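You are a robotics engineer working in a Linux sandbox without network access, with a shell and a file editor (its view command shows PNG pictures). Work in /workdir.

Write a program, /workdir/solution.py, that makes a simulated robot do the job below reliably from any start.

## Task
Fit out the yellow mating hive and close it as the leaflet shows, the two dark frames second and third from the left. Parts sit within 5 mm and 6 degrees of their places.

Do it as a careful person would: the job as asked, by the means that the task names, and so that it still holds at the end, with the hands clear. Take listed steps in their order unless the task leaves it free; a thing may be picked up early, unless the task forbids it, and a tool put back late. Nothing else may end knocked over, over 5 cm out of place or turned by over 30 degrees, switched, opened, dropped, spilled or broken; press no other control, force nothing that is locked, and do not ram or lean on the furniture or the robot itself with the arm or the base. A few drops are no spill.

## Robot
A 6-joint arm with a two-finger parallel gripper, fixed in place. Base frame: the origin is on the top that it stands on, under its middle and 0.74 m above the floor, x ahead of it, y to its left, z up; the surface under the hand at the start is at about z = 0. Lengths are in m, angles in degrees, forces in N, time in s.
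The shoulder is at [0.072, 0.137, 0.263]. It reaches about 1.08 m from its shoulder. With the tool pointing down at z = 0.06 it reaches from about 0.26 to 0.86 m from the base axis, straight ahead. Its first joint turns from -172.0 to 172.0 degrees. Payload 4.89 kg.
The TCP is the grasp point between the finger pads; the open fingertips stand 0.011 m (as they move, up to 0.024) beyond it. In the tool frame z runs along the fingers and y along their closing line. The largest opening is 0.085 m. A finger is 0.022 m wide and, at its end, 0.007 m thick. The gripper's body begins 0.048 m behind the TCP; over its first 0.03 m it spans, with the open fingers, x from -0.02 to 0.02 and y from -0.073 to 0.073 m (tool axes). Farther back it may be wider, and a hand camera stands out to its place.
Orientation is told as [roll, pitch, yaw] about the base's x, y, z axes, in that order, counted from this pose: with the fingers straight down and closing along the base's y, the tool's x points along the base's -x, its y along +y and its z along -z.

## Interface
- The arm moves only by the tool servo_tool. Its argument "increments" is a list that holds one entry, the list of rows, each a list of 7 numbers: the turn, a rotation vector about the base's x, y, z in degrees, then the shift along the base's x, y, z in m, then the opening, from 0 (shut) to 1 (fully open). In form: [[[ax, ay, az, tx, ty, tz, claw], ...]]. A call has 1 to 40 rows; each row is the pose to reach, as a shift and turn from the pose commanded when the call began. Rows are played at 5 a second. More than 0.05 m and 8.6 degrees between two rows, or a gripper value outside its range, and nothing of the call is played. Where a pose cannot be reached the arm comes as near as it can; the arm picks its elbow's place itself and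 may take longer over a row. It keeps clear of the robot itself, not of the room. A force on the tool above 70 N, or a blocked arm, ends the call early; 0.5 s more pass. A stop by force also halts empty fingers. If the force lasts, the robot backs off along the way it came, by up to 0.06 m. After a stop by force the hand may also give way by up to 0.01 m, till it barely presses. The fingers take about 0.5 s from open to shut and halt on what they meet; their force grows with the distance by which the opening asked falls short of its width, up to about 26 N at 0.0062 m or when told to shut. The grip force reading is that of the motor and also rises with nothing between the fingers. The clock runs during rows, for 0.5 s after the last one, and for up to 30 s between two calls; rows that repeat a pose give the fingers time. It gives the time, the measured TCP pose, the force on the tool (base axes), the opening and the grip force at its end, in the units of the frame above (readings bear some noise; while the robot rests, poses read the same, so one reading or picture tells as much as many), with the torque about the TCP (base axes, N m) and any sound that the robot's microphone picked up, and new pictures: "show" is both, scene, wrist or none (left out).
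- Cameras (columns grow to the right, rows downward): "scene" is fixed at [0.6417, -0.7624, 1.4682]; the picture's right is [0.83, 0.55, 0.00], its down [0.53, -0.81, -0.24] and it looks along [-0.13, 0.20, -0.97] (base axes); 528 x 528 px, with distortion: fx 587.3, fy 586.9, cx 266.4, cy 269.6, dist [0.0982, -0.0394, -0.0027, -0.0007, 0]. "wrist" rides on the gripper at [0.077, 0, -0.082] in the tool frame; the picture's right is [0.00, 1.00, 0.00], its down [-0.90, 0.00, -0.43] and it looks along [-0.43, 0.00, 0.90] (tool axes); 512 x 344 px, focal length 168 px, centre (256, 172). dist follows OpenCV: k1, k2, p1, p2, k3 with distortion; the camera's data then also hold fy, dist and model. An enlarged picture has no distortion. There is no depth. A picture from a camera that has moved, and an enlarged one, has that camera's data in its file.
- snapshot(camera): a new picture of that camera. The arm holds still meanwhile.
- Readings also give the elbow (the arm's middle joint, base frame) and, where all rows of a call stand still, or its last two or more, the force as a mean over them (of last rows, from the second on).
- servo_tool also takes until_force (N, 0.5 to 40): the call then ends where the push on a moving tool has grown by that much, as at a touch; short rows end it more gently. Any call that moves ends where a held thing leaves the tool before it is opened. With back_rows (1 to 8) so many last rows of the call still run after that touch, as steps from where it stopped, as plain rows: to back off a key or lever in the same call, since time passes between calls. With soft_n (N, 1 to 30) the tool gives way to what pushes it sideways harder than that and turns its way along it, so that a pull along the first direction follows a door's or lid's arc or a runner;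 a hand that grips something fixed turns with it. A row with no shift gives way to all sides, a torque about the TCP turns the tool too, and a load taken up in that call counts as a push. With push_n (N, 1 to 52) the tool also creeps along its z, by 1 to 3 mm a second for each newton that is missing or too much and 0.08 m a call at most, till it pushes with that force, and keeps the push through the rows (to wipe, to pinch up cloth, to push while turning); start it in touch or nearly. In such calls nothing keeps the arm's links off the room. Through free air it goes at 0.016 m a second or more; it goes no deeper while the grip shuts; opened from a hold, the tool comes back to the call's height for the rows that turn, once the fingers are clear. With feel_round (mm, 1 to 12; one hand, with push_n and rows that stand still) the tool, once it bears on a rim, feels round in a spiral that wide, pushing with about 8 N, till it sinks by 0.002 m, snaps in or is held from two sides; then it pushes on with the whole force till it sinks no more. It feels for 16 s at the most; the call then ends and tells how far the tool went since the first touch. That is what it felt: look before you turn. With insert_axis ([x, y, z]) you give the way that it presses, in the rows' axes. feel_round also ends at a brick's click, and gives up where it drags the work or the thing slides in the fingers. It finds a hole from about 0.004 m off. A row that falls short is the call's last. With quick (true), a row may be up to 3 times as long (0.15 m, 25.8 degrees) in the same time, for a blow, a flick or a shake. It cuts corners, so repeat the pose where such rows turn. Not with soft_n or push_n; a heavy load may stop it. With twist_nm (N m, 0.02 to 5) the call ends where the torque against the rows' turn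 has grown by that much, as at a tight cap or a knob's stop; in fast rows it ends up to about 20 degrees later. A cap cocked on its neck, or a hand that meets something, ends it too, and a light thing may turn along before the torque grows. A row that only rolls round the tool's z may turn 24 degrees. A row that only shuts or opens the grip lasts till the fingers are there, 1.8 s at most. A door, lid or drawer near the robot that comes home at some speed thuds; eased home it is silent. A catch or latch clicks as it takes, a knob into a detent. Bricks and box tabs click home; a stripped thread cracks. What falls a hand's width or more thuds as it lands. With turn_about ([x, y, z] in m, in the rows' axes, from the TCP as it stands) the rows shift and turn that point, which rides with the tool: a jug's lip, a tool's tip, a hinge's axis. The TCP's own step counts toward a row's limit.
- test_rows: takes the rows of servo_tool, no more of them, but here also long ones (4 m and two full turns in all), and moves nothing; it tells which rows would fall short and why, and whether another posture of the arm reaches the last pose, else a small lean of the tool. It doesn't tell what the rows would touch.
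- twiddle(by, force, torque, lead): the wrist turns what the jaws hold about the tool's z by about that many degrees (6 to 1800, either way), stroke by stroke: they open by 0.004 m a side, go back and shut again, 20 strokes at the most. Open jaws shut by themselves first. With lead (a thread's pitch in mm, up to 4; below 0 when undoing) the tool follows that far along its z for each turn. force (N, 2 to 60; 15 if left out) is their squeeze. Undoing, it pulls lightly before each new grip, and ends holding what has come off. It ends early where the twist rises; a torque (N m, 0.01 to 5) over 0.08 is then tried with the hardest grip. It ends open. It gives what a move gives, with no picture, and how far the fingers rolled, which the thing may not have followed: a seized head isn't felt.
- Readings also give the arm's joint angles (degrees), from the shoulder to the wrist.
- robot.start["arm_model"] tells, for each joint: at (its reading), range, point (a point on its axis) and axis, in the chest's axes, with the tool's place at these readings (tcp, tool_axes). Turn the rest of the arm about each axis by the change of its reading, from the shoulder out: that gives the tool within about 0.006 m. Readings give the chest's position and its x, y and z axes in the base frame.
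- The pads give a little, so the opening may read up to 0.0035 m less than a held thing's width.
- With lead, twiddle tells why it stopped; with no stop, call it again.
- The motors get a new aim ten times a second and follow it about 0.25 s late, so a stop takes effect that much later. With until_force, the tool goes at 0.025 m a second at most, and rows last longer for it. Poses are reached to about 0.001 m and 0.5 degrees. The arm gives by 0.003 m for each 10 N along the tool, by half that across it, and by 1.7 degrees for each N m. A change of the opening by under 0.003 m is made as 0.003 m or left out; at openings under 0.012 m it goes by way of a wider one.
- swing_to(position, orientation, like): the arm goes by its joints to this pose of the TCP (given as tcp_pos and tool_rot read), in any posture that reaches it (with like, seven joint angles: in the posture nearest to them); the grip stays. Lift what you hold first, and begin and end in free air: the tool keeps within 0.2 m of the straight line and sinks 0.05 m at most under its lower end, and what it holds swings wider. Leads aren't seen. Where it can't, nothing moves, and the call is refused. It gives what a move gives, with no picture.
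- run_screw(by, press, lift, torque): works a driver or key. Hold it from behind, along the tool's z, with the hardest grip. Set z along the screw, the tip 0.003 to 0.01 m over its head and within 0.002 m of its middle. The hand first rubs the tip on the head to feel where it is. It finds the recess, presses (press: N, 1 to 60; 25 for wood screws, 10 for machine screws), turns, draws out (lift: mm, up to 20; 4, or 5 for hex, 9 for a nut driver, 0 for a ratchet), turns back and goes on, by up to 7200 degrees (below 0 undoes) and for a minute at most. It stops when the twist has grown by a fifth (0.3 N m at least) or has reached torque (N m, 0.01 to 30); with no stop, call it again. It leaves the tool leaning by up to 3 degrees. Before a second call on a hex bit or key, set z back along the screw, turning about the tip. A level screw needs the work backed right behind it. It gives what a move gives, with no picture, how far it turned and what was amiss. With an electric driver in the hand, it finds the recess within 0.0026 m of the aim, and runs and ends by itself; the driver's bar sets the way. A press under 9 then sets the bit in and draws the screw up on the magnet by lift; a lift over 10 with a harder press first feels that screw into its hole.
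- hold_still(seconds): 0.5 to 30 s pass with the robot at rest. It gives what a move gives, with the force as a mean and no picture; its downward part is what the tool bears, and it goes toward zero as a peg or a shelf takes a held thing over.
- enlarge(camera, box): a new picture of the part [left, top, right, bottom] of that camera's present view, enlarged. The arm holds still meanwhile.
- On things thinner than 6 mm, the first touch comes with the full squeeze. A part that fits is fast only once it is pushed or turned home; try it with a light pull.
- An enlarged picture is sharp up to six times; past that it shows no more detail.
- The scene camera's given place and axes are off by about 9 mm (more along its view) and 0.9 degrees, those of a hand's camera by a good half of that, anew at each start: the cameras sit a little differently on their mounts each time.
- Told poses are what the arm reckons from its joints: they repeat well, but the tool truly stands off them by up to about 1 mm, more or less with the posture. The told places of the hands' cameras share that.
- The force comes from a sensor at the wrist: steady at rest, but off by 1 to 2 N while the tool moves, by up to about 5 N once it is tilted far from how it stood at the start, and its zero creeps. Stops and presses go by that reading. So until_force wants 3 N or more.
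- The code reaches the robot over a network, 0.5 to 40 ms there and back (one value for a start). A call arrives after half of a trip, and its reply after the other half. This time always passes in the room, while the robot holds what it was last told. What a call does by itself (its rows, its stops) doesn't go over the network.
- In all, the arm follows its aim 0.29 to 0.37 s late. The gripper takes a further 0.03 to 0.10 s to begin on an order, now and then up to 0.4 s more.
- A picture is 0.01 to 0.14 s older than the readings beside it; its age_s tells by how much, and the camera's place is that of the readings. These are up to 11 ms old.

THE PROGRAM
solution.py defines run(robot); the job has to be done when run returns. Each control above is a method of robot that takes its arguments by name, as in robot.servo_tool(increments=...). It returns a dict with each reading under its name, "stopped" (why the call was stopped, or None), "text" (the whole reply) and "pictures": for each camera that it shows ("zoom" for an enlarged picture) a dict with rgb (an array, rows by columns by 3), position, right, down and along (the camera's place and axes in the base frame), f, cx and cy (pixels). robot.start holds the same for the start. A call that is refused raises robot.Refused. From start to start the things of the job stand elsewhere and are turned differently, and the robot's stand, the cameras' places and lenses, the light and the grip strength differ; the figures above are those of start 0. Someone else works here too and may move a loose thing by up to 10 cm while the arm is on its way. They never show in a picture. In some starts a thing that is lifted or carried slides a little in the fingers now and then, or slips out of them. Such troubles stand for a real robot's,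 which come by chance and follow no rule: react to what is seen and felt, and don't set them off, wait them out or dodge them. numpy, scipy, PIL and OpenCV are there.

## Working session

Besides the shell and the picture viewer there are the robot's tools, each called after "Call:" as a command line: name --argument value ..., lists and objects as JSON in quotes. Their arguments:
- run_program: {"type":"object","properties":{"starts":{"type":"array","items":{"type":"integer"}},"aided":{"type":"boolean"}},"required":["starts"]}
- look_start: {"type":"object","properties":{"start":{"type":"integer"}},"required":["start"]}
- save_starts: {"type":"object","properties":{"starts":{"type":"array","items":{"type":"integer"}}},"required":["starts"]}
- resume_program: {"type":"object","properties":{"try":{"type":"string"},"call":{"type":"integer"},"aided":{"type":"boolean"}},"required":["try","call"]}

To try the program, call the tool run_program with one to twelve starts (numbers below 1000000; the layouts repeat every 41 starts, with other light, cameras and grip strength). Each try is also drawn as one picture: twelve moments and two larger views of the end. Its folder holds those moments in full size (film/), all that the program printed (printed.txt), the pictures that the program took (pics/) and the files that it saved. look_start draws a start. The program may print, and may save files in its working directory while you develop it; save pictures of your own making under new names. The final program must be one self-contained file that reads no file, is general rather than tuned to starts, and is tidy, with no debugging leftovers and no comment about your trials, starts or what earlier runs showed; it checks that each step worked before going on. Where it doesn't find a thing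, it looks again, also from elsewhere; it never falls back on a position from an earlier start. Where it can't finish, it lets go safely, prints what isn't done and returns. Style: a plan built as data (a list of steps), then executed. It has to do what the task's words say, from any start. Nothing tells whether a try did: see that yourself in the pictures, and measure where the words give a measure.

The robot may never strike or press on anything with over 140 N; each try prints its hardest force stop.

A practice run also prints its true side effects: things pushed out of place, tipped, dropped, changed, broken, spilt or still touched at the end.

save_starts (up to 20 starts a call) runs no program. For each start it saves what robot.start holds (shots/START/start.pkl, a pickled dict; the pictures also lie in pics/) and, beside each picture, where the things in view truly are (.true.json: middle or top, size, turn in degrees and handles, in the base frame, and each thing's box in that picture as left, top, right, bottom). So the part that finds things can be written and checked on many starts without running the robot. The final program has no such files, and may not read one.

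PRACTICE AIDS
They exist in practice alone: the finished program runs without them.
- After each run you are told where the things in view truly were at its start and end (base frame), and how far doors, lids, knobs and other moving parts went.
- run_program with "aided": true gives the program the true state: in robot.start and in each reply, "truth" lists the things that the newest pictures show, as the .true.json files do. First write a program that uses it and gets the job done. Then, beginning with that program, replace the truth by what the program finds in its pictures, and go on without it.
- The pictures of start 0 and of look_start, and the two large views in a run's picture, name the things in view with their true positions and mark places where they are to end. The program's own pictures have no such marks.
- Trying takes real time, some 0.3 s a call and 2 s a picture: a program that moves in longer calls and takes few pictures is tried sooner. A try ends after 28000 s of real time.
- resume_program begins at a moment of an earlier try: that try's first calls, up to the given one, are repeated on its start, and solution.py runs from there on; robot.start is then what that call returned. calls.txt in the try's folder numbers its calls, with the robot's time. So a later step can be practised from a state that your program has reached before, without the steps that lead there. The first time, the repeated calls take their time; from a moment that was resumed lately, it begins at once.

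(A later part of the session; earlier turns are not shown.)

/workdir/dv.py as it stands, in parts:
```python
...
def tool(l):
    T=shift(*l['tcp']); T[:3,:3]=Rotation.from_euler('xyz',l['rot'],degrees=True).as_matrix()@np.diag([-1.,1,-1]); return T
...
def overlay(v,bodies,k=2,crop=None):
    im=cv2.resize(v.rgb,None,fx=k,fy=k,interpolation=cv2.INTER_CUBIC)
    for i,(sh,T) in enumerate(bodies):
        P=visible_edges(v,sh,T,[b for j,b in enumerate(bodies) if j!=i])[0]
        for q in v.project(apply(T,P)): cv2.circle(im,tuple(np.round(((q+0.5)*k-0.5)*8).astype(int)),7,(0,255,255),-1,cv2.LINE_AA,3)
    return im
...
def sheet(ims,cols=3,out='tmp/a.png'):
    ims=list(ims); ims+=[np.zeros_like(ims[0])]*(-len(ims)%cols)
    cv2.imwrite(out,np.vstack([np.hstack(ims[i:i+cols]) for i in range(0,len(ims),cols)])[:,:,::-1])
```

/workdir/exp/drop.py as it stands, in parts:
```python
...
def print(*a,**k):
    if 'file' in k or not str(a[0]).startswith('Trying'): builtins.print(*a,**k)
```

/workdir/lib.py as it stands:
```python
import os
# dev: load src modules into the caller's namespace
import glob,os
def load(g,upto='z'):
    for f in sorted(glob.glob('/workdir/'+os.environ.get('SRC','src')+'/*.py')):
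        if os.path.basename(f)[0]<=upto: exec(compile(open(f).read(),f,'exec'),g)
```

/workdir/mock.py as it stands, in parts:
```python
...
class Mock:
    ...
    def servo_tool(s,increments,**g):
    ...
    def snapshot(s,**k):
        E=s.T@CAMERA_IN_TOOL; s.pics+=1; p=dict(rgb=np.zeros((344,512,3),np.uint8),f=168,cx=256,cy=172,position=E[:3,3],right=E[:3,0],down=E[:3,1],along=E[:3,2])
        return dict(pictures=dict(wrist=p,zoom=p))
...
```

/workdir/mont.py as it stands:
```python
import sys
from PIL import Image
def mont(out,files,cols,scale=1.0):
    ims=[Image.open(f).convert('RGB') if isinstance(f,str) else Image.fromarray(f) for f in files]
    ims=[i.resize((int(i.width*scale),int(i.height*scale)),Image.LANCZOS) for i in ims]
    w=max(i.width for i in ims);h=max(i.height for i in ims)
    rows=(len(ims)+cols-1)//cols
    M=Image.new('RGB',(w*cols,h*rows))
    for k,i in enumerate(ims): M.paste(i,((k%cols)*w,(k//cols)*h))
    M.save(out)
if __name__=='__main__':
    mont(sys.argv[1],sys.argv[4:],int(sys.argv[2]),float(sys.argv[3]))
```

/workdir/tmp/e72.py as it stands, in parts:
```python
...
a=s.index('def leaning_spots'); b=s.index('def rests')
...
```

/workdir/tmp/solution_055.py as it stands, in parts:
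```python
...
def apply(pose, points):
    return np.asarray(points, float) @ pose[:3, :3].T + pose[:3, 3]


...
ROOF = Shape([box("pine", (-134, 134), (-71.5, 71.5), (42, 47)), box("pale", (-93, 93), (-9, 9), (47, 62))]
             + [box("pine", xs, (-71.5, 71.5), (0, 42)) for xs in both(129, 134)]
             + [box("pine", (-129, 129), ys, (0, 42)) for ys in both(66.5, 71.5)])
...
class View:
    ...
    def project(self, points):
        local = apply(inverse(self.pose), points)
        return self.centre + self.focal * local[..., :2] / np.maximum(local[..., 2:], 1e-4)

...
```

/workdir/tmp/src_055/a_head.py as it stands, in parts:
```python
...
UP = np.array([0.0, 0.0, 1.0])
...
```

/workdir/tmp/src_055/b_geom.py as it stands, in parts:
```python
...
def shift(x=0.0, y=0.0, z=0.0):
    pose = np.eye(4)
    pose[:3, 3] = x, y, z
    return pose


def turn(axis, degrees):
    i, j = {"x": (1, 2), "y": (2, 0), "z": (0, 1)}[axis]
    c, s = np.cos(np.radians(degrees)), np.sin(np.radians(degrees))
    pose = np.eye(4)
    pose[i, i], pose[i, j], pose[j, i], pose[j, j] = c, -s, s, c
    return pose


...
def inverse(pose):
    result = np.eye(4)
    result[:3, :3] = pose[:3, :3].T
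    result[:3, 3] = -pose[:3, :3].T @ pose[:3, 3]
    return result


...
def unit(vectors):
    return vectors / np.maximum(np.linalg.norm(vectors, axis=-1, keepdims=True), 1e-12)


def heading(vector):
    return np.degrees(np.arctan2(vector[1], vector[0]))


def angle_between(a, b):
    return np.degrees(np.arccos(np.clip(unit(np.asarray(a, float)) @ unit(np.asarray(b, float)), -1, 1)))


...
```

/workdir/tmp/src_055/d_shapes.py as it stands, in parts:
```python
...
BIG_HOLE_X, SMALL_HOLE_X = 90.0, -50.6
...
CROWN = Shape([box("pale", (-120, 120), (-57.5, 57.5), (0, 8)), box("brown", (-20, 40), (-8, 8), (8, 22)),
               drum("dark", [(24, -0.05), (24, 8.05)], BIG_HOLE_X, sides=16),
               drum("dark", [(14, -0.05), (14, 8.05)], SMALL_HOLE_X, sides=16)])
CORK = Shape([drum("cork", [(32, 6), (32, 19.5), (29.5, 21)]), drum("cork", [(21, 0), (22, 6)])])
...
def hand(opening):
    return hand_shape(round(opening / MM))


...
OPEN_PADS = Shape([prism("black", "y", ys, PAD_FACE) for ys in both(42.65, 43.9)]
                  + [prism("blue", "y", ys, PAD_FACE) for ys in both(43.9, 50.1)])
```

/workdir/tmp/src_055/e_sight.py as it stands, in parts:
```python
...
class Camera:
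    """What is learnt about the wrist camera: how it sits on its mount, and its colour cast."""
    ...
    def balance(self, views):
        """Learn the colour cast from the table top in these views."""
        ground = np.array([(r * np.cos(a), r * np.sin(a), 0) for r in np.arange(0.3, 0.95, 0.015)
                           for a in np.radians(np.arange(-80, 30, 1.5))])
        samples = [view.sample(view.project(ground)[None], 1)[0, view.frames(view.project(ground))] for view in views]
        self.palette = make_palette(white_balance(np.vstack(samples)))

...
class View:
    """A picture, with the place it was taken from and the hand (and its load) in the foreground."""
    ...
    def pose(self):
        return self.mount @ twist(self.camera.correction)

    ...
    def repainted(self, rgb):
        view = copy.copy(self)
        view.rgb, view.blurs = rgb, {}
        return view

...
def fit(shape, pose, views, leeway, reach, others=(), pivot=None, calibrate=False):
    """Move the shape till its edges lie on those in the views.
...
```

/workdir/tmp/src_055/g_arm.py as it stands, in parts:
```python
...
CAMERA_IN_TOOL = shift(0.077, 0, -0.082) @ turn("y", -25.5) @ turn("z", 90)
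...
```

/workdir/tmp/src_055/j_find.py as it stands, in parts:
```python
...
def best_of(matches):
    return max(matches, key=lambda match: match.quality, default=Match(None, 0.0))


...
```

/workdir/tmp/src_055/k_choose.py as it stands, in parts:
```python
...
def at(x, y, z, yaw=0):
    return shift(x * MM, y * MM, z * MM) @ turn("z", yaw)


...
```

```bash
cd /workdir && cat > plainv.py <<'E'
# views from the saved pictures of a plain run
from dv import *
def pviews(run,ids,cam=None,opening=0.04):
    V=[]
    for i in ids:
        f=glob.glob(f'runs/{run}/pics/{i:03d}_*.png')[0]
        J=json.load(open(f[:-4]+'.json')); J['rgb']=cv2.imread(f)[:,:,::-1].copy()
        if cam is None: cam=Camera(dict(rgb=J['rgb'],f=168))
        v=View(J,cam,[]); t=v.mount@inverse(CAMERA_IN_TOOL); v.foreground=[(hand(opening),t)]; v.tool=t; v.id=i; V.append(v)
    return V,cam
def allids(run): return [int(f.split('/')[-1].split('_')[0]) for f in sorted(glob.glob(f'runs/{run}/pics/*.png')) if 'scene' not in f]
E
python - <<'E'
from plainv import *
run='056_start9641'
ids=allids(run); print(ids[:12])
W,cam=pviews(run,ids[1:9],opening=0.085); cam.balance(W)
blend=W[0].repainted(np.median([v.rgb for v in W],axis=0)); blend.foreground=[]
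for reach in (0.008,0.003):
    cam.certainty=Camera.AS_MOUNTED; fit(OPEN_PADS,W[0].tool,[blend],[0.05]*6,reach,calibrate=True)
print(cam.correction)
V,_=pviews(run,[339,351,357,369,375,387,388],cam)
for v in V: print(v.id,v.tool[:3,3],v.tool[:3,2])
def ray(v,px): return v.pose[:3,3], v.pose[:3,:3]@unit(np.array([*((np.array(px)-v.centre)/v.focal),1]))
def tri(obs):
    A=np.zeros((3,3)); b=np.zeros(3)
    for v,px in obs:
        o,d=ray(v,px); P=np.eye(3)-np.outer(d,d); A+=P; b+=P@o
    return np.linalg.solve(A,b)
c=tri([(V[2],(251,168)),(V[6],(55,42))]); print(c)
h=np.array([0.6,0.12,0])
best=best_of([fit(CROWN,g,V[:5],(20,20,3,.1,.1,8),0.012) for a in range(0,360,15) for g in [shift(*c[:2],0.1123)@turn('z',a)@shift(-0.09)]])
print(best.quality,best.pose[:3,3],heading(best.pose[:3,0]))
goal=best.pose@at(BIG_HOLE_X,0,2)
for vs in ([2],[2,3],[2,3,6],[2,3,5,6]):
    m=fit(CORK,goal,[V[i] for i in vs],(6,6,10,10,10,8),0.005)
    print(vs,m.quality,(inverse(goal)@m.pose)[:3,3]*1000,angle_between(m.pose[:3,2],UP))
sheet([overlay(v,[(CROWN,best.pose),(CORK,goal)]) for v in [V[1],V[2],V[3],V[6]]],2)
E
```

```text
[0, 4, 6, 9, 11, 14, 16, 19, 21, 24, 26, 29]
[-0.003  0.001 -0.007  0.002 -0.002 -0.008]
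339 [0.563 0.052 0.215] [ 0.001  0.003 -1.   ]
351 [0.63  0.111 0.168] [-0.003 -0.003 -1.   ]
357 [0.629 0.111 0.214] [-0.004 -0.003 -1.   ]
369 [0.525 0.017 0.201] [-0.006  0.001 -1.   ]
375 [0.523 0.018 0.213] [ 0.    -0.005 -1.   ]
387 [ 0.686 -0.165  0.272] [-0.002  0.003 -1.   ]
388 [ 0.686 -0.165  0.272] [-0.002  0.003 -1.   ]
[0.629 0.111 0.132]
0.4991047485928909 [0.562 0.051 0.112] 41.79020411431469
[2] 0.40422618800802507 [-0.117 -0.747 -1.47 ] 1.1885523555277233
[2, 3] 0.4392213808310973 [ 0.199 -0.48  -0.483] 1.6978698825759753
[2, 3, 6] 0.4389889845064422 [ 0.151 -0.635 -1.134] 1.2615789526768293
[2, 3, 5, 6] 0.4618985396493603 [ 0.157 -0.585 -1.327] 0.9929447379228464
```

```bash
cd /workdir && python - <<'E'
from plainv import *
run='056_start9641'
ims=[cv2.imread(f'runs/{run}/pics/{n}.png') for n in ('382_wrist','387_wrist','388_zoom','395_wrist')]
ims=[cv2.resize(i,None,fx=2,fy=2,interpolation=cv2.INTER_CUBIC) for i in ims]
cv2.imwrite('tmp/a.png',np.vstack([np.hstack(ims[:2]),np.hstack(ims[2:])]))
E
ls runs/056_start9641/pics | tail; ls exp
```

```text
380_zoom.json
380_zoom.png
382_wrist.json
382_wrist.png
387_wrist.json
387_wrist.png
388_zoom.json
388_zoom.png
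395_wrist.json
395_wrist.png
base.py
drop.py
drop2.py
drop3.py
e1.py
e2.py
e3.py
e4.py
e5.py
e6.py
fold.py
log.py
probe.py
probe36.py
rel.py
s1.py
selfcol.py
```

View /workdir/runs/056_start9641/film.png

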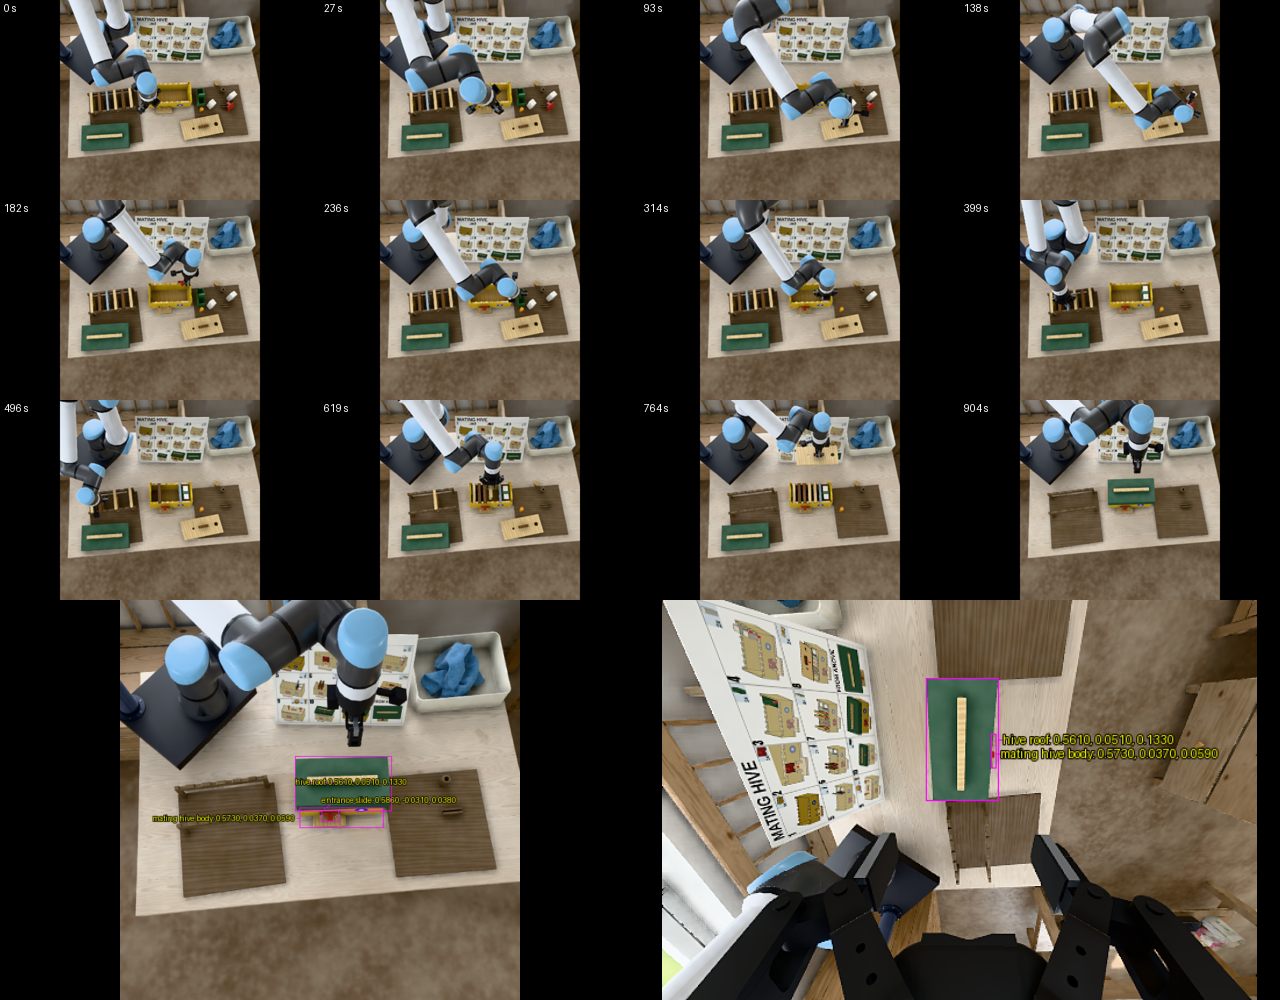

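```bash
cd /workdir && cp solution.py tmp/solution_055.py && cat > solution.py <<'E'
def run(robot):
    s = robot.start
    print(s["text"][:900])
    r = robot.snapshot(camera="wrist")
    r2 = robot.snapshot(camera="scene")
    for t in r.get("truth", []) + r2.get("truth", []):
        if any(k in t["name"] for k in ("cork", "roof", "crown", "cage", "body")):
            print(t["name"], t["centre"], t.get("yaw"), t.get("tilt"))
E
```

```text
(no output)
```

Call:
resume_program --try "056_start9641" --call 346 --aided true

```text
start 9641: the program ran to its end; ended at 888 s after 2 calls; force stops 0; side effects: nuc roof is still touched; picture: runs/057_start9641/film.png
truly, at the start (base frame, m): mating hive body middle [0.57, 0.033, 0.059], turned 42.0 degrees; pale wax frame middle [0.249, -0.29, 0.06], turned 48.0 degrees; dark comb frame middle [0.369, -0.156, 0.06], turned 48.0 degrees; dark comb frame middle [0.279, -0.256, 0.06], turned 48.0 degrees; pale wax frame middle [0.339, -0.19, 0.06], turned 48.0 degrees; pale wax frame middle [0.399, -0.123, 0.06], turned 48.0 degrees; bee candy block middle [0.786, 0.166, 0.053], turned 76.0 degrees; bee candy block middle [0.848, 0.285, 0.053], turned -16.0 degrees; entrance slide middle [0.875, 0.239, 0.025], turned -102.0 degrees; hive feeder middle [0.707, 0.163, 0.056], turned 45.0 degrees; queen excluder middle [0.309, -0.223, 0.057], turned 48.0 degrees; crown board middle [0.824, 0.029, 0.019], turned 52.0 degrees; queen cage middle [0.759, 0.104, 0.037], turned -31.0 degrees; feed hole cork middle [0.731, 0.314, 0.011], turned -104.0 degrees; hive roof middle [0.43, -0.382, 0.038], turned 43.0 degrees; frame board middle [0.39, -0.267, 0.049], turned 48.0 degrees
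truly, at the end (base frame, m): mating hive body middle [0.573, 0.036, 0.059], turned 42.0 degrees; entrance slide middle [0.586, -0.032, 0.038], turned 42.0 degrees; hive roof middle [0.561, 0.05, 0.182], turned 42.0 degrees; mating hive leaflet middle [0.344, 0.315, 0.133], turned 39.0 degrees; feeder board middle [0.845, 0.181, 0.027], turned 45.0 degrees; frame board middle [0.391, -0.267, 0.049], turned 48.0 degrees
time: 888.1
tcp_pos: [0.561, 0.0502, 0.2229]
tool_rot: [-0.1, 0.0, -138.3]
ft_force: [0.9, 0.7, -2.7]
torque: [-0.08, 0.13, 0.01]
grip_width: 0.0182
grasp_force: 40.2
joint angles: [-9.7, 8.1, 0.0, 115.8, 123.9, 89.9, 128.6]
elbow: [0.1209, -0.003, 0.6841]
joints allow a turn about the tool's z of: [40.0, -300.0]
chest position: [-0.0001, 0.0, 0.263]
chest axes: [[1.0, 0.0, -0.0001], [0.0, 1.0, 0.0], [0.0001, 0.0, 1.0]]
mating hive body [0.573, 0.036, 0.059] 42.0 0
crown board [0.561, 0.05, 0.124] 42.0 0
queen cage [0.524, 0.016, 0.106] -55.0 0
feed hole cork [0.628, 0.11, 0.124] -94.0 0
hive roof [0.561, 0.05, 0.182] 42.0 0
mating hive body [0.573, 0.036, 0.059] 42.0 0
hive roof [0.561, 0.05, 0.182] 42.0 0
```

Call:
resume_program --try "056_start9641" --call 347 --aided true

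```text
start 9641: the program ran to its end; ended at 893 s after 2 calls; force stops 0; side effects: nuc roof is still touched; picture: runs/058_start9641/film.png
truly, at the start (base frame, m): mating hive body middle [0.57, 0.033, 0.059], turned 42.0 degrees; pale wax frame middle [0.249, -0.29, 0.06], turned 48.0 degrees; dark comb frame middle [0.369, -0.156, 0.06], turned 48.0 degrees; dark comb frame middle [0.279, -0.256, 0.06], turned 48.0 degrees; pale wax frame middle [0.339, -0.19, 0.06], turned 48.0 degrees; pale wax frame middle [0.399, -0.123, 0.06], turned 48.0 degrees; bee candy block middle [0.786, 0.166, 0.053], turned 76.0 degrees; bee candy block middle [0.848, 0.285, 0.053], turned -16.0 degrees; entrance slide middle [0.875, 0.239, 0.025], turned -102.0 degrees; hive feeder middle [0.707, 0.163, 0.056], turned 45.0 degrees; queen excluder middle [0.309, -0.223, 0.057], turned 48.0 degrees; crown board middle [0.824, 0.029, 0.019], turned 52.0 degrees; queen cage middle [0.759, 0.104, 0.037], turned -31.0 degrees; feed hole cork middle [0.731, 0.314, 0.011], turned -104.0 degrees; hive roof middle [0.43, -0.382, 0.038], turned 43.0 degrees; frame board middle [0.39, -0.267, 0.049], turned 48.0 degrees
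truly, at the end (base frame, m): mating hive body middle [0.573, 0.036, 0.059], turned 42.0 degrees; entrance slide middle [0.586, -0.032, 0.038], turned 42.0 degrees; hive roof middle [0.561, 0.05, 0.138], turned 42.0 degrees; mating hive leaflet middle [0.344, 0.315, 0.133], turned 39.0 degrees; feeder board middle [0.845, 0.181, 0.027], turned 45.0 degrees; frame board middle [0.391, -0.267, 0.049], turned 48.0 degrees
time: 892.8
tcp_pos: [0.5612, 0.0501, 0.1793]
tool_rot: [-0.1, 0.0, -138.3]
ft_force: [0.4, 0.9, -2.4]
torque: [-0.1, 0.08, 0.02]
grip_width: 0.0182
grasp_force: 40.2
joint angles: [-9.7, 12.2, 0.0, 118.8, 130.9, 89.9, 128.6]
elbow: [0.1499, -0.008, 0.6781]
joints allow a turn about the tool's z of: [40.0, -300.0]
chest position: [-0.0001, 0.0, 0.263]
chest axes: [[1.0, 0.0, -0.0001], [0.0, 1.0, 0.0], [0.0001, 0.0, 1.0]]
mating hive body [0.573, 0.036, 0.059] 42.0 0
crown board [0.561, 0.05, 0.124] 42.0 0
feed hole cork [0.628, 0.11, 0.124] -94.0 0
hive roof [0.561, 0.05, 0.138] 42.0 0
mating hive body [0.573, 0.036, 0.059] 42.0 0
hive roof [0.561, 0.05, 0.138] 42.0 0
```

Call:
resume_program --try "056_start9641" --call 348 --aided true

```text
start 9641: the program ran to its end; ended at 895 s after 2 calls; force stops 0; side effects: nuc roof is still touched; picture: runs/059_start9641/film.png
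truly, at the start (base frame, m): mating hive body middle [0.57, 0.033, 0.059], turned 42.0 degrees; pale wax frame middle [0.249, -0.29, 0.06], turned 48.0 degrees; dark comb frame middle [0.369, -0.156, 0.06], turned 48.0 degrees; dark comb frame middle [0.279, -0.256, 0.06], turned 48.0 degrees; pale wax frame middle [0.339, -0.19, 0.06], turned 48.0 degrees; pale wax frame middle [0.399, -0.123, 0.06], turned 48.0 degrees; bee candy block middle [0.786, 0.166, 0.053], turned 76.0 degrees; bee candy block middle [0.848, 0.285, 0.053], turned -16.0 degrees; entrance slide middle [0.875, 0.239, 0.025], turned -102.0 degrees; hive feeder middle [0.707, 0.163, 0.056], turned 45.0 degrees; queen excluder middle [0.309, -0.223, 0.057], turned 48.0 degrees; crown board middle [0.824, 0.029, 0.019], turned 52.0 degrees; queen cage middle [0.759, 0.104, 0.037], turned -31.0 degrees; feed hole cork middle [0.731, 0.314, 0.011], turned -104.0 degrees; hive roof middle [0.43, -0.382, 0.038], turned 43.0 degrees; frame board middle [0.39, -0.267, 0.049], turned 48.0 degrees
truly, at the end (base frame, m): mating hive body middle [0.572, 0.037, 0.059], turned 42.0 degrees; entrance slide middle [0.586, -0.031, 0.038], turned 42.0 degrees; hive roof middle [0.56, 0.051, 0.131], turned 42.0 degrees; mating hive leaflet middle [0.344, 0.315, 0.133], turned 39.0 degrees; feeder board middle [0.845, 0.181, 0.027], turned 45.0 degrees; frame board middle [0.391, -0.267, 0.049], turned 48.0 degrees
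time: 895.4
tcp_pos: [0.5605, 0.0509, 0.1718]
tool_rot: [-0.3, -0.1, -138.2]
ft_force: [0.8, 0.9, -2.3]
torque: [-0.1, 0.08, 0.01]
grip_width: 0.0182
grasp_force: 40.2
joint angles: [-9.7, 12.9, 0.0, 119.2, 131.9, 89.9, 128.5]
elbow: [0.1549, -0.009, 0.6771]
joints allow a turn about the tool's z of: [40.0, -300.0]
chest position: [-0.0001, 0.0, 0.263]
chest axes: [[1.0, 0.0, 0.0], [0.0, 1.0, 0.0], [0.0, 0.0, 1.0]]
stopped in row 9: the force on the tool changed by as much as was asked; the commanded pose now lies on the row's line, as far along as the tool got
mating hive body [0.572, 0.037, 0.059] 42.0 0
crown board [0.56, 0.051, 0.124] 42.0 0
feed hole cork [0.627, 0.111, 0.124] -106.0 0
hive roof [0.56, 0.051, 0.131] 42.0 0
mating hive body [0.572, 0.037, 0.059] 42.0 0
hive roof [0.56, 0.051, 0.131] 42.0 0
```

Call:
resume_program --try "056_start9641" --call 350 --aided true

```text
start 9641: the program ran to its end; ended at 900 s after 2 calls; force stops 0; side effects: none; picture: runs/060_start9641/film.png
truly, at the start (base frame, m): mating hive body middle [0.57, 0.033, 0.059], turned 42.0 degrees; pale wax frame middle [0.249, -0.29, 0.06], turned 48.0 degrees; dark comb frame middle [0.369, -0.156, 0.06], turned 48.0 degrees; dark comb frame middle [0.279, -0.256, 0.06], turned 48.0 degrees; pale wax frame middle [0.339, -0.19, 0.06], turned 48.0 degrees; pale wax frame middle [0.399, -0.123, 0.06], turned 48.0 degrees; bee candy block middle [0.786, 0.166, 0.053], turned 76.0 degrees; bee candy block middle [0.848, 0.285, 0.053], turned -16.0 degrees; entrance slide middle [0.875, 0.239, 0.025], turned -102.0 degrees; hive feeder middle [0.707, 0.163, 0.056], turned 45.0 degrees; queen excluder middle [0.309, -0.223, 0.057], turned 48.0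 degrees; crown board middle [0.824, 0.029, 0.019], turned 52.0 degrees; queen cage middle [0.759, 0.104, 0.037], turned -31.0 degrees; feed hole cork middle [0.731, 0.314, 0.011], turned -104.0 degrees; hive roof middle [0.43, -0.382, 0.038], turned 43.0 degrees; frame board middle [0.39, -0.267, 0.049], turned 48.0 degrees
truly, at the end (base frame, m): mating hive body middle [0.573, 0.036, 0.059], turned 42.0 degrees; entrance slide middle [0.586, -0.032, 0.038], turned 42.0 degrees; hive roof middle [0.561, 0.05, 0.131], turned 42.0 degrees; mating hive leaflet middle [0.344, 0.315, 0.133], turned 39.0 degrees; feeder board middle [0.845, 0.181, 0.027], turned 45.0 degrees; frame board middle [0.391, -0.267, 0.049], turned 48.0 degrees
time: 899.6
tcp_pos: [0.5609, 0.0512, 0.2403]
tool_rot: [0.4, -0.1, -138.3]
ft_force: [0.8, 0.8, -0.2]
torque: [-0.08, 0.12, 0.0]
grip_width: 0.0224
grasp_force: 0.1
joint angles: [-9.4, 6.7, 0.0, 114.5, 121.5, 90.3, 128.9]
elbow: [0.1099, -0.001, 0.6851]
joints allow a turn about the tool's z of: [40.0, -300.0]
chest position: [-0.0001, 0.0, 0.263]
chest axes: [[1.0, 0.0, 0.0], [0.0, 1.0, 0.0], [0.0, 0.0, 1.0]]
mating hive body [0.573, 0.036, 0.059] 42.0 0
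crown board [0.561, 0.05, 0.124] 42.0 0
feed hole cork [0.628, 0.11, 0.124] -94.0 0
hive roof [0.561, 0.05, 0.131] 42.0 0
mating hive body [0.573, 0.036, 0.059] 42.0 0
hive roof [0.561, 0.05, 0.131] 42.0 0
```

```bash
cd /workdir && cp tmp/solution_055.py solution.py && python - <<'E'
from plainv import *
run='056_start9641'
ids=allids(run)
W,cam=pviews(run,ids[1:9],opening=0.085); cam.balance(W)
cam.correction=np.array([-0.003,0.001,-0.007,0.002,-0.002,-0.008])
blend=W[0].repainted(np.median([v.rgb for v in W],axis=0)); blend.foreground=[]
for reach in (0.008,0.003):
    cam.certainty=Camera.AS_MOUNTED; fit(OPEN_PADS,W[0].tool,[blend],[0.05]*6,reach,calibrate=True)
V,_=pviews(run,[339,351,357,369,375,387,388,395],cam)
best=fit(CROWN,shift(0.562,0.051,0.112)@turn('z',41.8),V[:5],(5,5,3,.1,.1,8),0.004)
goal=best.pose@at(BIG_HOLE_X,0,2)
ims=[]
for v in [V[2],V[3],V[4],V[5],V[6]]:
    k=4
    im=overlay(v,[(CROWN,best.pose),(CORK,goal)],k); raw=cv2.resize(v.rgb,None,fx=k,fy=k,interpolation=cv2.INTER_CUBIC)
    c=(v.project(apply(goal,CORK.middle))*k).astype(int)
    def crop(a):
        a=cv2.copyMakeBorder(a,300,300,300,300,0); return a[c[1]+80:c[1]+520,c[0]+80:c[0]+520]
    ims.append(np.vstack([crop(raw),crop(im)]))
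cv2.imwrite('tmp/a.png',np.hstack(ims)[:,:,::-1])
m=fit(ROOF,best.pose@shift(z=0.0995-0.1123),[V[7]],(5,5,5,3,3,5),0.004); print(m.quality,(inverse(best.pose)@m.pose)[:3,3]*1000,m.pose[:3,2],m.pose[2,3])
E
```

```text
0.6783117709312155 [  1.019   0.435 -12.389] [-0.01  -0.004  1.   ] 0.09958623222528377
```

View /workdir/tmp/a.png

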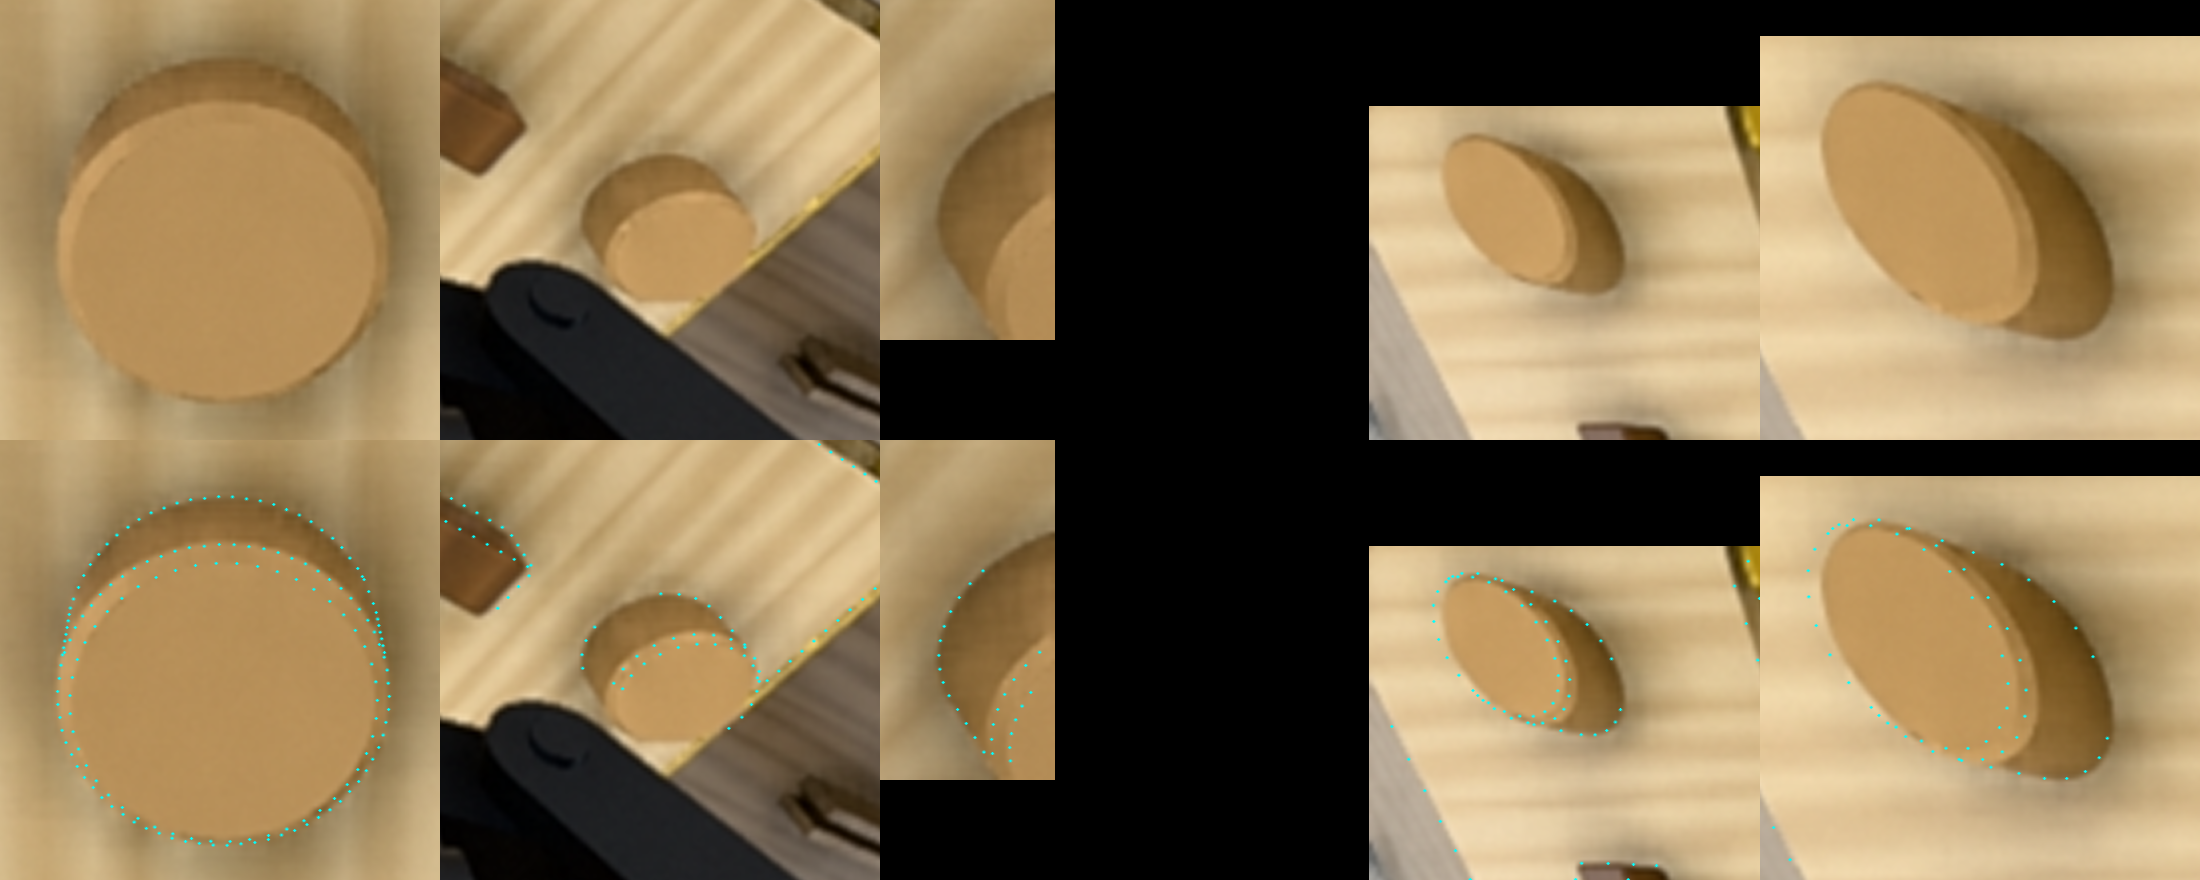

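```bash
cd /workdir && for r in runs/05[56]_* runs/045_*; do python - $r <<'E'
import sys,re
L=[l.split() for l in open(sys.argv[1]+'/calls.txt')]
L=[(int(a[0]),float(a[1]),a[3]) for a in L if len(a)>3 and a[0].isdigit()]
# last snapshot after a move, move, move, move
idx=[i for i in range(5,len(L)) if L[i][2]=='snapshot' and all(L[i-k][2]=='servo_tool' for k in range(1,6))]
if idx:
    i=idx[-1]; print(sys.argv[1],[round(L[k][1]-L[k-1][1],1) for k in range(i-5,i)])
E
done
cat > solution.py <<'E'
import numpy as np
def run(robot):
    state=dict(p=np.array(robot.start["tcp_pos"]),claw=0.0,r=robot.start)
    def move(goal,speed,**k):
        d=np.array(goal)-state['p']; n=int(np.linalg.norm(d)/(speed*0.2))+(3 if speed>0.03 else 1)
        pc=np.minimum(np.minimum(np.arange(1,n+1),np.arange(n,0,-1)),3 if speed>0.03 else 1); s=np.cumsum(pc)/pc.sum()
        rows=[[0,0,0,*(d*x),state['claw']] for x in [*s,1.0]]
        r=robot.servo_tool(increments=[np.array(rows).tolist()],**k); state['p']=np.array(r['tcp_pos']); state['r']=r
        return r['stopped']
    def tell(tag):
        r=robot.snapshot(camera="wrist"); T={t['name']:t for t in r.get('truth',[])}
        s=' '.join(f"{k.split()[-1]} {T[k]['centre']} y{T[k]['yaw']} t{T[k]['tilt']}" for k in('feed hole cork','hive roof') if k in T)
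        print(tag,round(r['time'],1),np.round(state['p'],4),r['grip_width'],s,(state['r'].get('stopped') or '')[:30],state['r'].get('sound',''))
        return T
    hover=state['p'].copy(); low=hover-[0,0,0.05]; van=np.array([0.686,-0.165,0.272])
    for i in range(40):
        s=move(low+[0,0,0.006],0.012,until_force=4) or move(low-[0,0,0.003],0.006,until_force=4)
        z=state['p'].copy(); w=state['r']['grip_width']
        state['claw']=0.0225/0.085; move(z,0.01); move(z+[0,0,0.065],0.025,until_force=8)
        T=tell(f'{i} down {z[2]:.4f} {w}')
        if 'feed hole cork' in T and T['feed hole cork']['centre'][2]>0.126: return
        c=np.array(T['hive roof']['centre']); 
        if abs(c[2]-0.131)>0.002: return
        state['claw']=0.035/0.085; move([c[0],c[1],low[2]],0.025,until_force=4); state['claw']=0; move(state['p'],0.01); move(state['p'],0.01)
        move(hover,0.022,until_force=12)
        if state['r']['grip_width']<0.012: print('lost on lift'); state['claw']=0.035/0.085; move(hover,0.02); move(low,0.025); state['claw']=0; move(state['p'],0.01); move(state['p'],0.01); move(hover,0.022)
        move(van,0.13); move(hover,0.13); tell(f'{i} hover')
        if state['r']['grip_width']<0.012: return
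E
```

```text
runs/055_start1 [5.2, 4.6, 2.5, 1.4, 3.7]
runs/055_start2049 [5.0, 4.6, 2.7, 1.5, 3.4]
runs/055_start3060 [5.0, 4.9, 2.6, 1.5, 3.4]
runs/055_start39 [5.2, 4.7, 2.7, 1.5, 3.5]
runs/055_start40 [5.2, 4.8, 2.5, 1.4, 3.4]
runs/056_start4113 [5.0, 4.7, 2.5, 1.9, 3.7]
runs/056_start5203 [4.9, 4.6, 2.5, 1.2, 3.4]
runs/056_start6317 [4.9, 4.6, 2.0, 1.5, 3.6]
runs/056_start7429 [5.1, 4.6, 2.4, 1.4, 3.7]
runs/056_start8537 [5.2, 4.8, 2.3, 1.4, 3.6]
runs/056_start9641 [4.9, 4.7, 2.9, 1.4, 3.5]
runs/045_start33 [5.1, 4.6, 2.4, 1.6, 3.4]
runs/045_start34 [5.3, 4.8, 2.4, 1.6, 3.5]
runs/045_start35 [5.0, 4.7, 2.4, 1.5, 3.5]
runs/045_start37 [5.1, 4.7, 2.5, 1.5, 3.5]
runs/045_start38 [5.0, 4.8, 2.4, 1.4, 3.5]
```

Call:
resume_program --try "056_start9641" --call 346 --aided true

```text
start 9641: the program crashed; ended at 899 s after 5 calls; force stops 0; side effects: none; picture: runs/061_start9641/film.png
truly, at the start (base frame, m): mating hive body middle [0.57, 0.033, 0.059], turned 42.0 degrees; pale wax frame middle [0.249, -0.29, 0.06], turned 48.0 degrees; dark comb frame middle [0.369, -0.156, 0.06], turned 48.0 degrees; dark comb frame middle [0.279, -0.256, 0.06], turned 48.0 degrees; pale wax frame middle [0.339, -0.19, 0.06], turned 48.0 degrees; pale wax frame middle [0.399, -0.123, 0.06], turned 48.0 degrees; bee candy block middle [0.786, 0.166, 0.053], turned 76.0 degrees; bee candy block middle [0.848, 0.285, 0.053], turned -16.0 degrees; entrance slide middle [0.875, 0.239, 0.025], turned -102.0 degrees; hive feeder middle [0.707, 0.163, 0.056], turned 45.0 degrees; queen excluder middle [0.309, -0.223, 0.057], turned 48.0 degrees; crown board middle [0.824, 0.029, 0.019], turned 52.0 degrees; queen cage middle [0.759, 0.104, 0.037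], turned -31.0 degrees; feed hole cork middle [0.731, 0.314, 0.011], turned -104.0 degrees; hive roof middle [0.43, -0.382, 0.038], turned 43.0 degrees; frame board middle [0.39, -0.267, 0.049], turned 48.0 degrees
truly, at the end (base frame, m): mating hive body middle [0.573, 0.036, 0.059], turned 42.0 degrees; entrance slide middle [0.586, -0.032, 0.038], turned 42.0 degrees; hive roof middle [0.561, 0.05, 0.131], turned 42.0 degrees; mating hive leaflet middle [0.344, 0.315, 0.133], turned 39.0 degrees; feeder board middle [0.845, 0.181, 0.027], turned 45.0 degrees; frame board middle [0.391, -0.267, 0.049], turned 48.0 degrees
Traceback (most recent call last):
  File "solution.py", line 20, in run
    T=tell(f'{i} down {z[2]:.4f} {w}')
  File "solution.py", line 13, in tell
    print(tag,round(r['time'],1),np.round(state['p'],4),r['grip_width'],s,(state['r'].get('stopped') or '')[:30],state['r'].get('sound',''))
                    ~^^^^^^^^
KeyError: 'time'
```

```bash
cd /workdir && sed -i "s/round(r\['time'\],1)/state['r']['time']/" solution.py
```

```text
(no output)
```

Call:
resume_program --try "056_start9641" --call 346 --aided true

```text
start 9641: the program crashed; ended at 900 s after 5 calls; force stops 0; side effects: none; picture: runs/062_start9641/film.png
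truly, at the start (base frame, m): mating hive body middle [0.57, 0.033, 0.059], turned 42.0 degrees; pale wax frame middle [0.249, -0.29, 0.06], turned 48.0 degrees; dark comb frame middle [0.369, -0.156, 0.06], turned 48.0 degrees; dark comb frame middle [0.279, -0.256, 0.06], turned 48.0 degrees; pale wax frame middle [0.339, -0.19, 0.06], turned 48.0 degrees; pale wax frame middle [0.399, -0.123, 0.06], turned 48.0 degrees; bee candy block middle [0.786, 0.166, 0.053], turned 76.0 degrees; bee candy block middle [0.848, 0.285, 0.053], turned -16.0 degrees; entrance slide middle [0.875, 0.239, 0.025], turned -102.0 degrees; hive feeder middle [0.707, 0.163, 0.056], turned 45.0 degrees; queen excluder middle [0.309, -0.223, 0.057], turned 48.0 degrees; crown board middle [0.824, 0.029, 0.019], turned 52.0 degrees; queen cage middle [0.759, 0.104, 0.037], turned -31.0 degrees; feed hole cork middle [0.731, 0.314, 0.011], turned -104.0 degrees; hive roof middle [0.43, -0.382, 0.038], turned 43.0 degrees; frame board middle [0.39, -0.267, 0.049], turned 48.0 degrees
truly, at the end (base frame, m): mating hive body middle [0.573, 0.036, 0.059], turned 42.0 degrees; entrance slide middle [0.586, -0.032, 0.038], turned 42.0 degrees; hive roof middle [0.561, 0.05, 0.131], turned 42.0 degrees; mating hive leaflet middle [0.344, 0.315, 0.133], turned 39.0 degrees; feeder board middle [0.845, 0.181, 0.027], turned 45.0 degrees; frame board middle [0.391, -0.267, 0.049], turned 48.0 degrees
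Traceback (most recent call last):
  File "solution.py", line 20, in run
    T=tell(f'{i} down {z[2]:.4f} {w}')
  File "solution.py", line 13, in tell
    print(tag,state['r']['time'],np.round(state['p'],4),r['grip_width'],s,(state['r'].get('stopped') or '')[:30],state['r'].get('sound',''))
                                                        ~^^^^^^^^^^^^^^
KeyError: 'grip_width'
```

```bash
cd /workdir && sed -i "s/4),r\['grip_width'\],s/4),state['r']['grip_width'],s/" solution.py && grep -n "print(tag" solution.py
```

```text
13:        print(tag,state['r']['time'],np.round(state['p'],4),state['r']['grip_width'],s,(state['r'].get('stopped') or '')[:30],state['r'].get('sound',''))
```

Call:
resume_program --try "056_start9641" --call 346 --aided true

```text
start 9641: the program ran to its end; ended at 1993 s after 473 calls; force stops 0; side effects: nuc roof is still touched; picture: runs/063_start9641/film.png
truly, at the start (base frame, m): mating hive body middle [0.57, 0.033, 0.059], turned 42.0 degrees; pale wax frame middle [0.249, -0.29, 0.06], turned 48.0 degrees; dark comb frame middle [0.369, -0.156, 0.06], turned 48.0 degrees; dark comb frame middle [0.279, -0.256, 0.06], turned 48.0 degrees; pale wax frame middle [0.339, -0.19, 0.06], turned 48.0 degrees; pale wax frame middle [0.399, -0.123, 0.06], turned 48.0 degrees; bee candy block middle [0.786, 0.166, 0.053], turned 76.0 degrees; bee candy block middle [0.848, 0.285, 0.053], turned -16.0 degrees; entrance slide middle [0.875, 0.239, 0.025], turned -102.0 degrees; hive feeder middle [0.707, 0.163, 0.056], turned 45.0 degrees; queen excluder middle [0.309, -0.223, 0.057], turned 48.0 degrees; crown board middle [0.824, 0.029, 0.019], turned 52.0 degrees; queen cage middle [0.759, 0.104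, 0.037], turned -31.0 degrees; feed hole cork middle [0.731, 0.314, 0.011], turned -104.0 degrees; hive roof middle [0.43, -0.382, 0.038], turned 43.0 degrees; frame board middle [0.39, -0.267, 0.049], turned 48.0 degrees
truly, at the end (base frame, m): mating hive body middle [0.576, 0.036, 0.059], turned 42.0 degrees; entrance slide middle [0.588, -0.032, 0.038], turned 42.0 degrees; hive roof middle [0.561, 0.05, 0.174], turned 42.0 degrees; mating hive leaflet middle [0.344, 0.315, 0.133], turned 39.0 degrees; feeder board middle [0.845, 0.181, 0.027], turned 45.0 degrees; frame board middle [0.391, -0.267, 0.049], turned 48.0 degrees
 0.0224 cork [0.632, 0.109, 0.124] y-104.0 t0 roof [0.561, 0.05, 0.131] y42.0 t0  
30 hover 1741.2 [0.561  0.0507 0.223 ] 0.0182 cork [0.632, 0.109, 0.124] y-104.0 t0 roof [0.561, 0.051, 0.178] y42.0 t0  
31 down 0.1754 0.0182 1752.8 [0.5614 0.0504 0.2401] 0.0224 cork [0.632, 0.109, 0.124] y-104.0 t0 roof [0.561, 0.05, 0.131] y42.0 t0  
31 hover 1769.0 [0.5608 0.0509 0.2233] 0.0182 cork [0.632, 0.109, 0.124] y-104.0 t0 roof [0.561, 0.051, 0.181] y42.0 t0  
32 down 0.1729 0.0182 1781.2 [0.5614 0.0499 0.2379] 0.0224 cork [0.632, 0.109, 0.124] y-104.0 t0 roof [0.562, 0.05, 0.131] y42.0 t0  
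32 hover 1797.5 [0.561  0.0504 0.2231] 0.0182 cork [0.632, 0.109, 0.124] y-104.0 t0 roof [0.561, 0.05, 0.181] y42.0 t0  
33 down 0.1729 0.0182 1809.4 [0.561  0.0505 0.2379] 0.0224 cork [0.632, 0.109, 0.124] y-104.0 t0 roof [0.561, 0.05, 0.131] y42.0 t0  
33 hover 1825.6 [0.5613 0.0501 0.2231] 0.0182 cork [0.632, 0.109, 0.124] y-104.0 t0 roof [0.561, 0.05, 0.181] y42.0 t0  
34 down 0.1726 0.0182 1837.6 [0.5605 0.0503 0.238 ] 0.0224 cork [0.632, 0.109, 0.124] y-104.0 t0 roof [0.561, 0.05, 0.131] y42.0 t0  
34 hover 1853.8 [0.5611 0.0508 0.2233] 0.0182 cork [0.632, 0.109, 0.124] y-104.0 t0 roof [0.561, 0.05, 0.182] y42.0 t0  
35 down 0.1725 0.0182 1865.9 [0.5608 0.0502 0.2375] 0.0224 cork [0.632, 0.109, 0.124] y-104.0 t0 roof [0.561, 0.05, 0.131] y42.0 t0  
35 hover 1881.9 [0.561  0.05   0.2227] 0.0182 cork [0.632, 0.109, 0.124] y-104.0 t0 roof [0.561, 0.049, 0.181] y42.0 t0  
36 down 0.1734 0.0182 1894.0 [0.5605 0.0502 0.2386] 0.0224 cork [0.632, 0.109, 0.124] y-104.0 t0 roof [0.561, 0.05, 0.131] y42.0 t0  
36 hover 1910.2 [0.5609 0.0505 0.2224] 0.0182 cork [0.632, 0.109, 0.124] y-104.0 t0 roof [0.561, 0.05, 0.181] y42.0 t0  
37 down 0.1721 0.0182 1922.1 [0.5607 0.0499 0.2376] 0.0224 cork [0.632, 0.109, 0.124] y-104.0 t0 roof [0.561, 0.05, 0.131] y42.0 t0  
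37 hover 1938.1 [0.5604 0.0509 0.2224] 0.0182 cork [0.632, 0.109, 0.124] y-104.0 t0 roof [0.56, 0.05, 0.18] y42.0 t0  
38 down 0.1731 0.0182 1950.3 [0.5616 0.05   0.2385] 0.0224 cork [0.632, 0.109, 0.124] y-104.0 t0 roof [0.561, 0.05, 0.131] y42.0 t0  
38 hover 1966.5 [0.5611 0.0505 0.2228] 0.0182 cork [0.632, 0.109, 0.124] y-104.0 t0 roof [0.561, 0.05, 0.174] y42.0 t0  
39 down 0.1802 0.0182 1976.7 [0.5599 0.0502 0.245 ] 0.0224 cork [0.632, 0.109, 0.124] y-104.0 t0 roof [0.561, 0.05, 0.131] y42.0 t0  
39 hover 1993.3 [0.5612 0.0503 0.2228] 0.0182 cork [0.632, 0.109, 0.124] y-104.0 t0 roof [0.561, 0.05, 0.174] y42.0 t0
```

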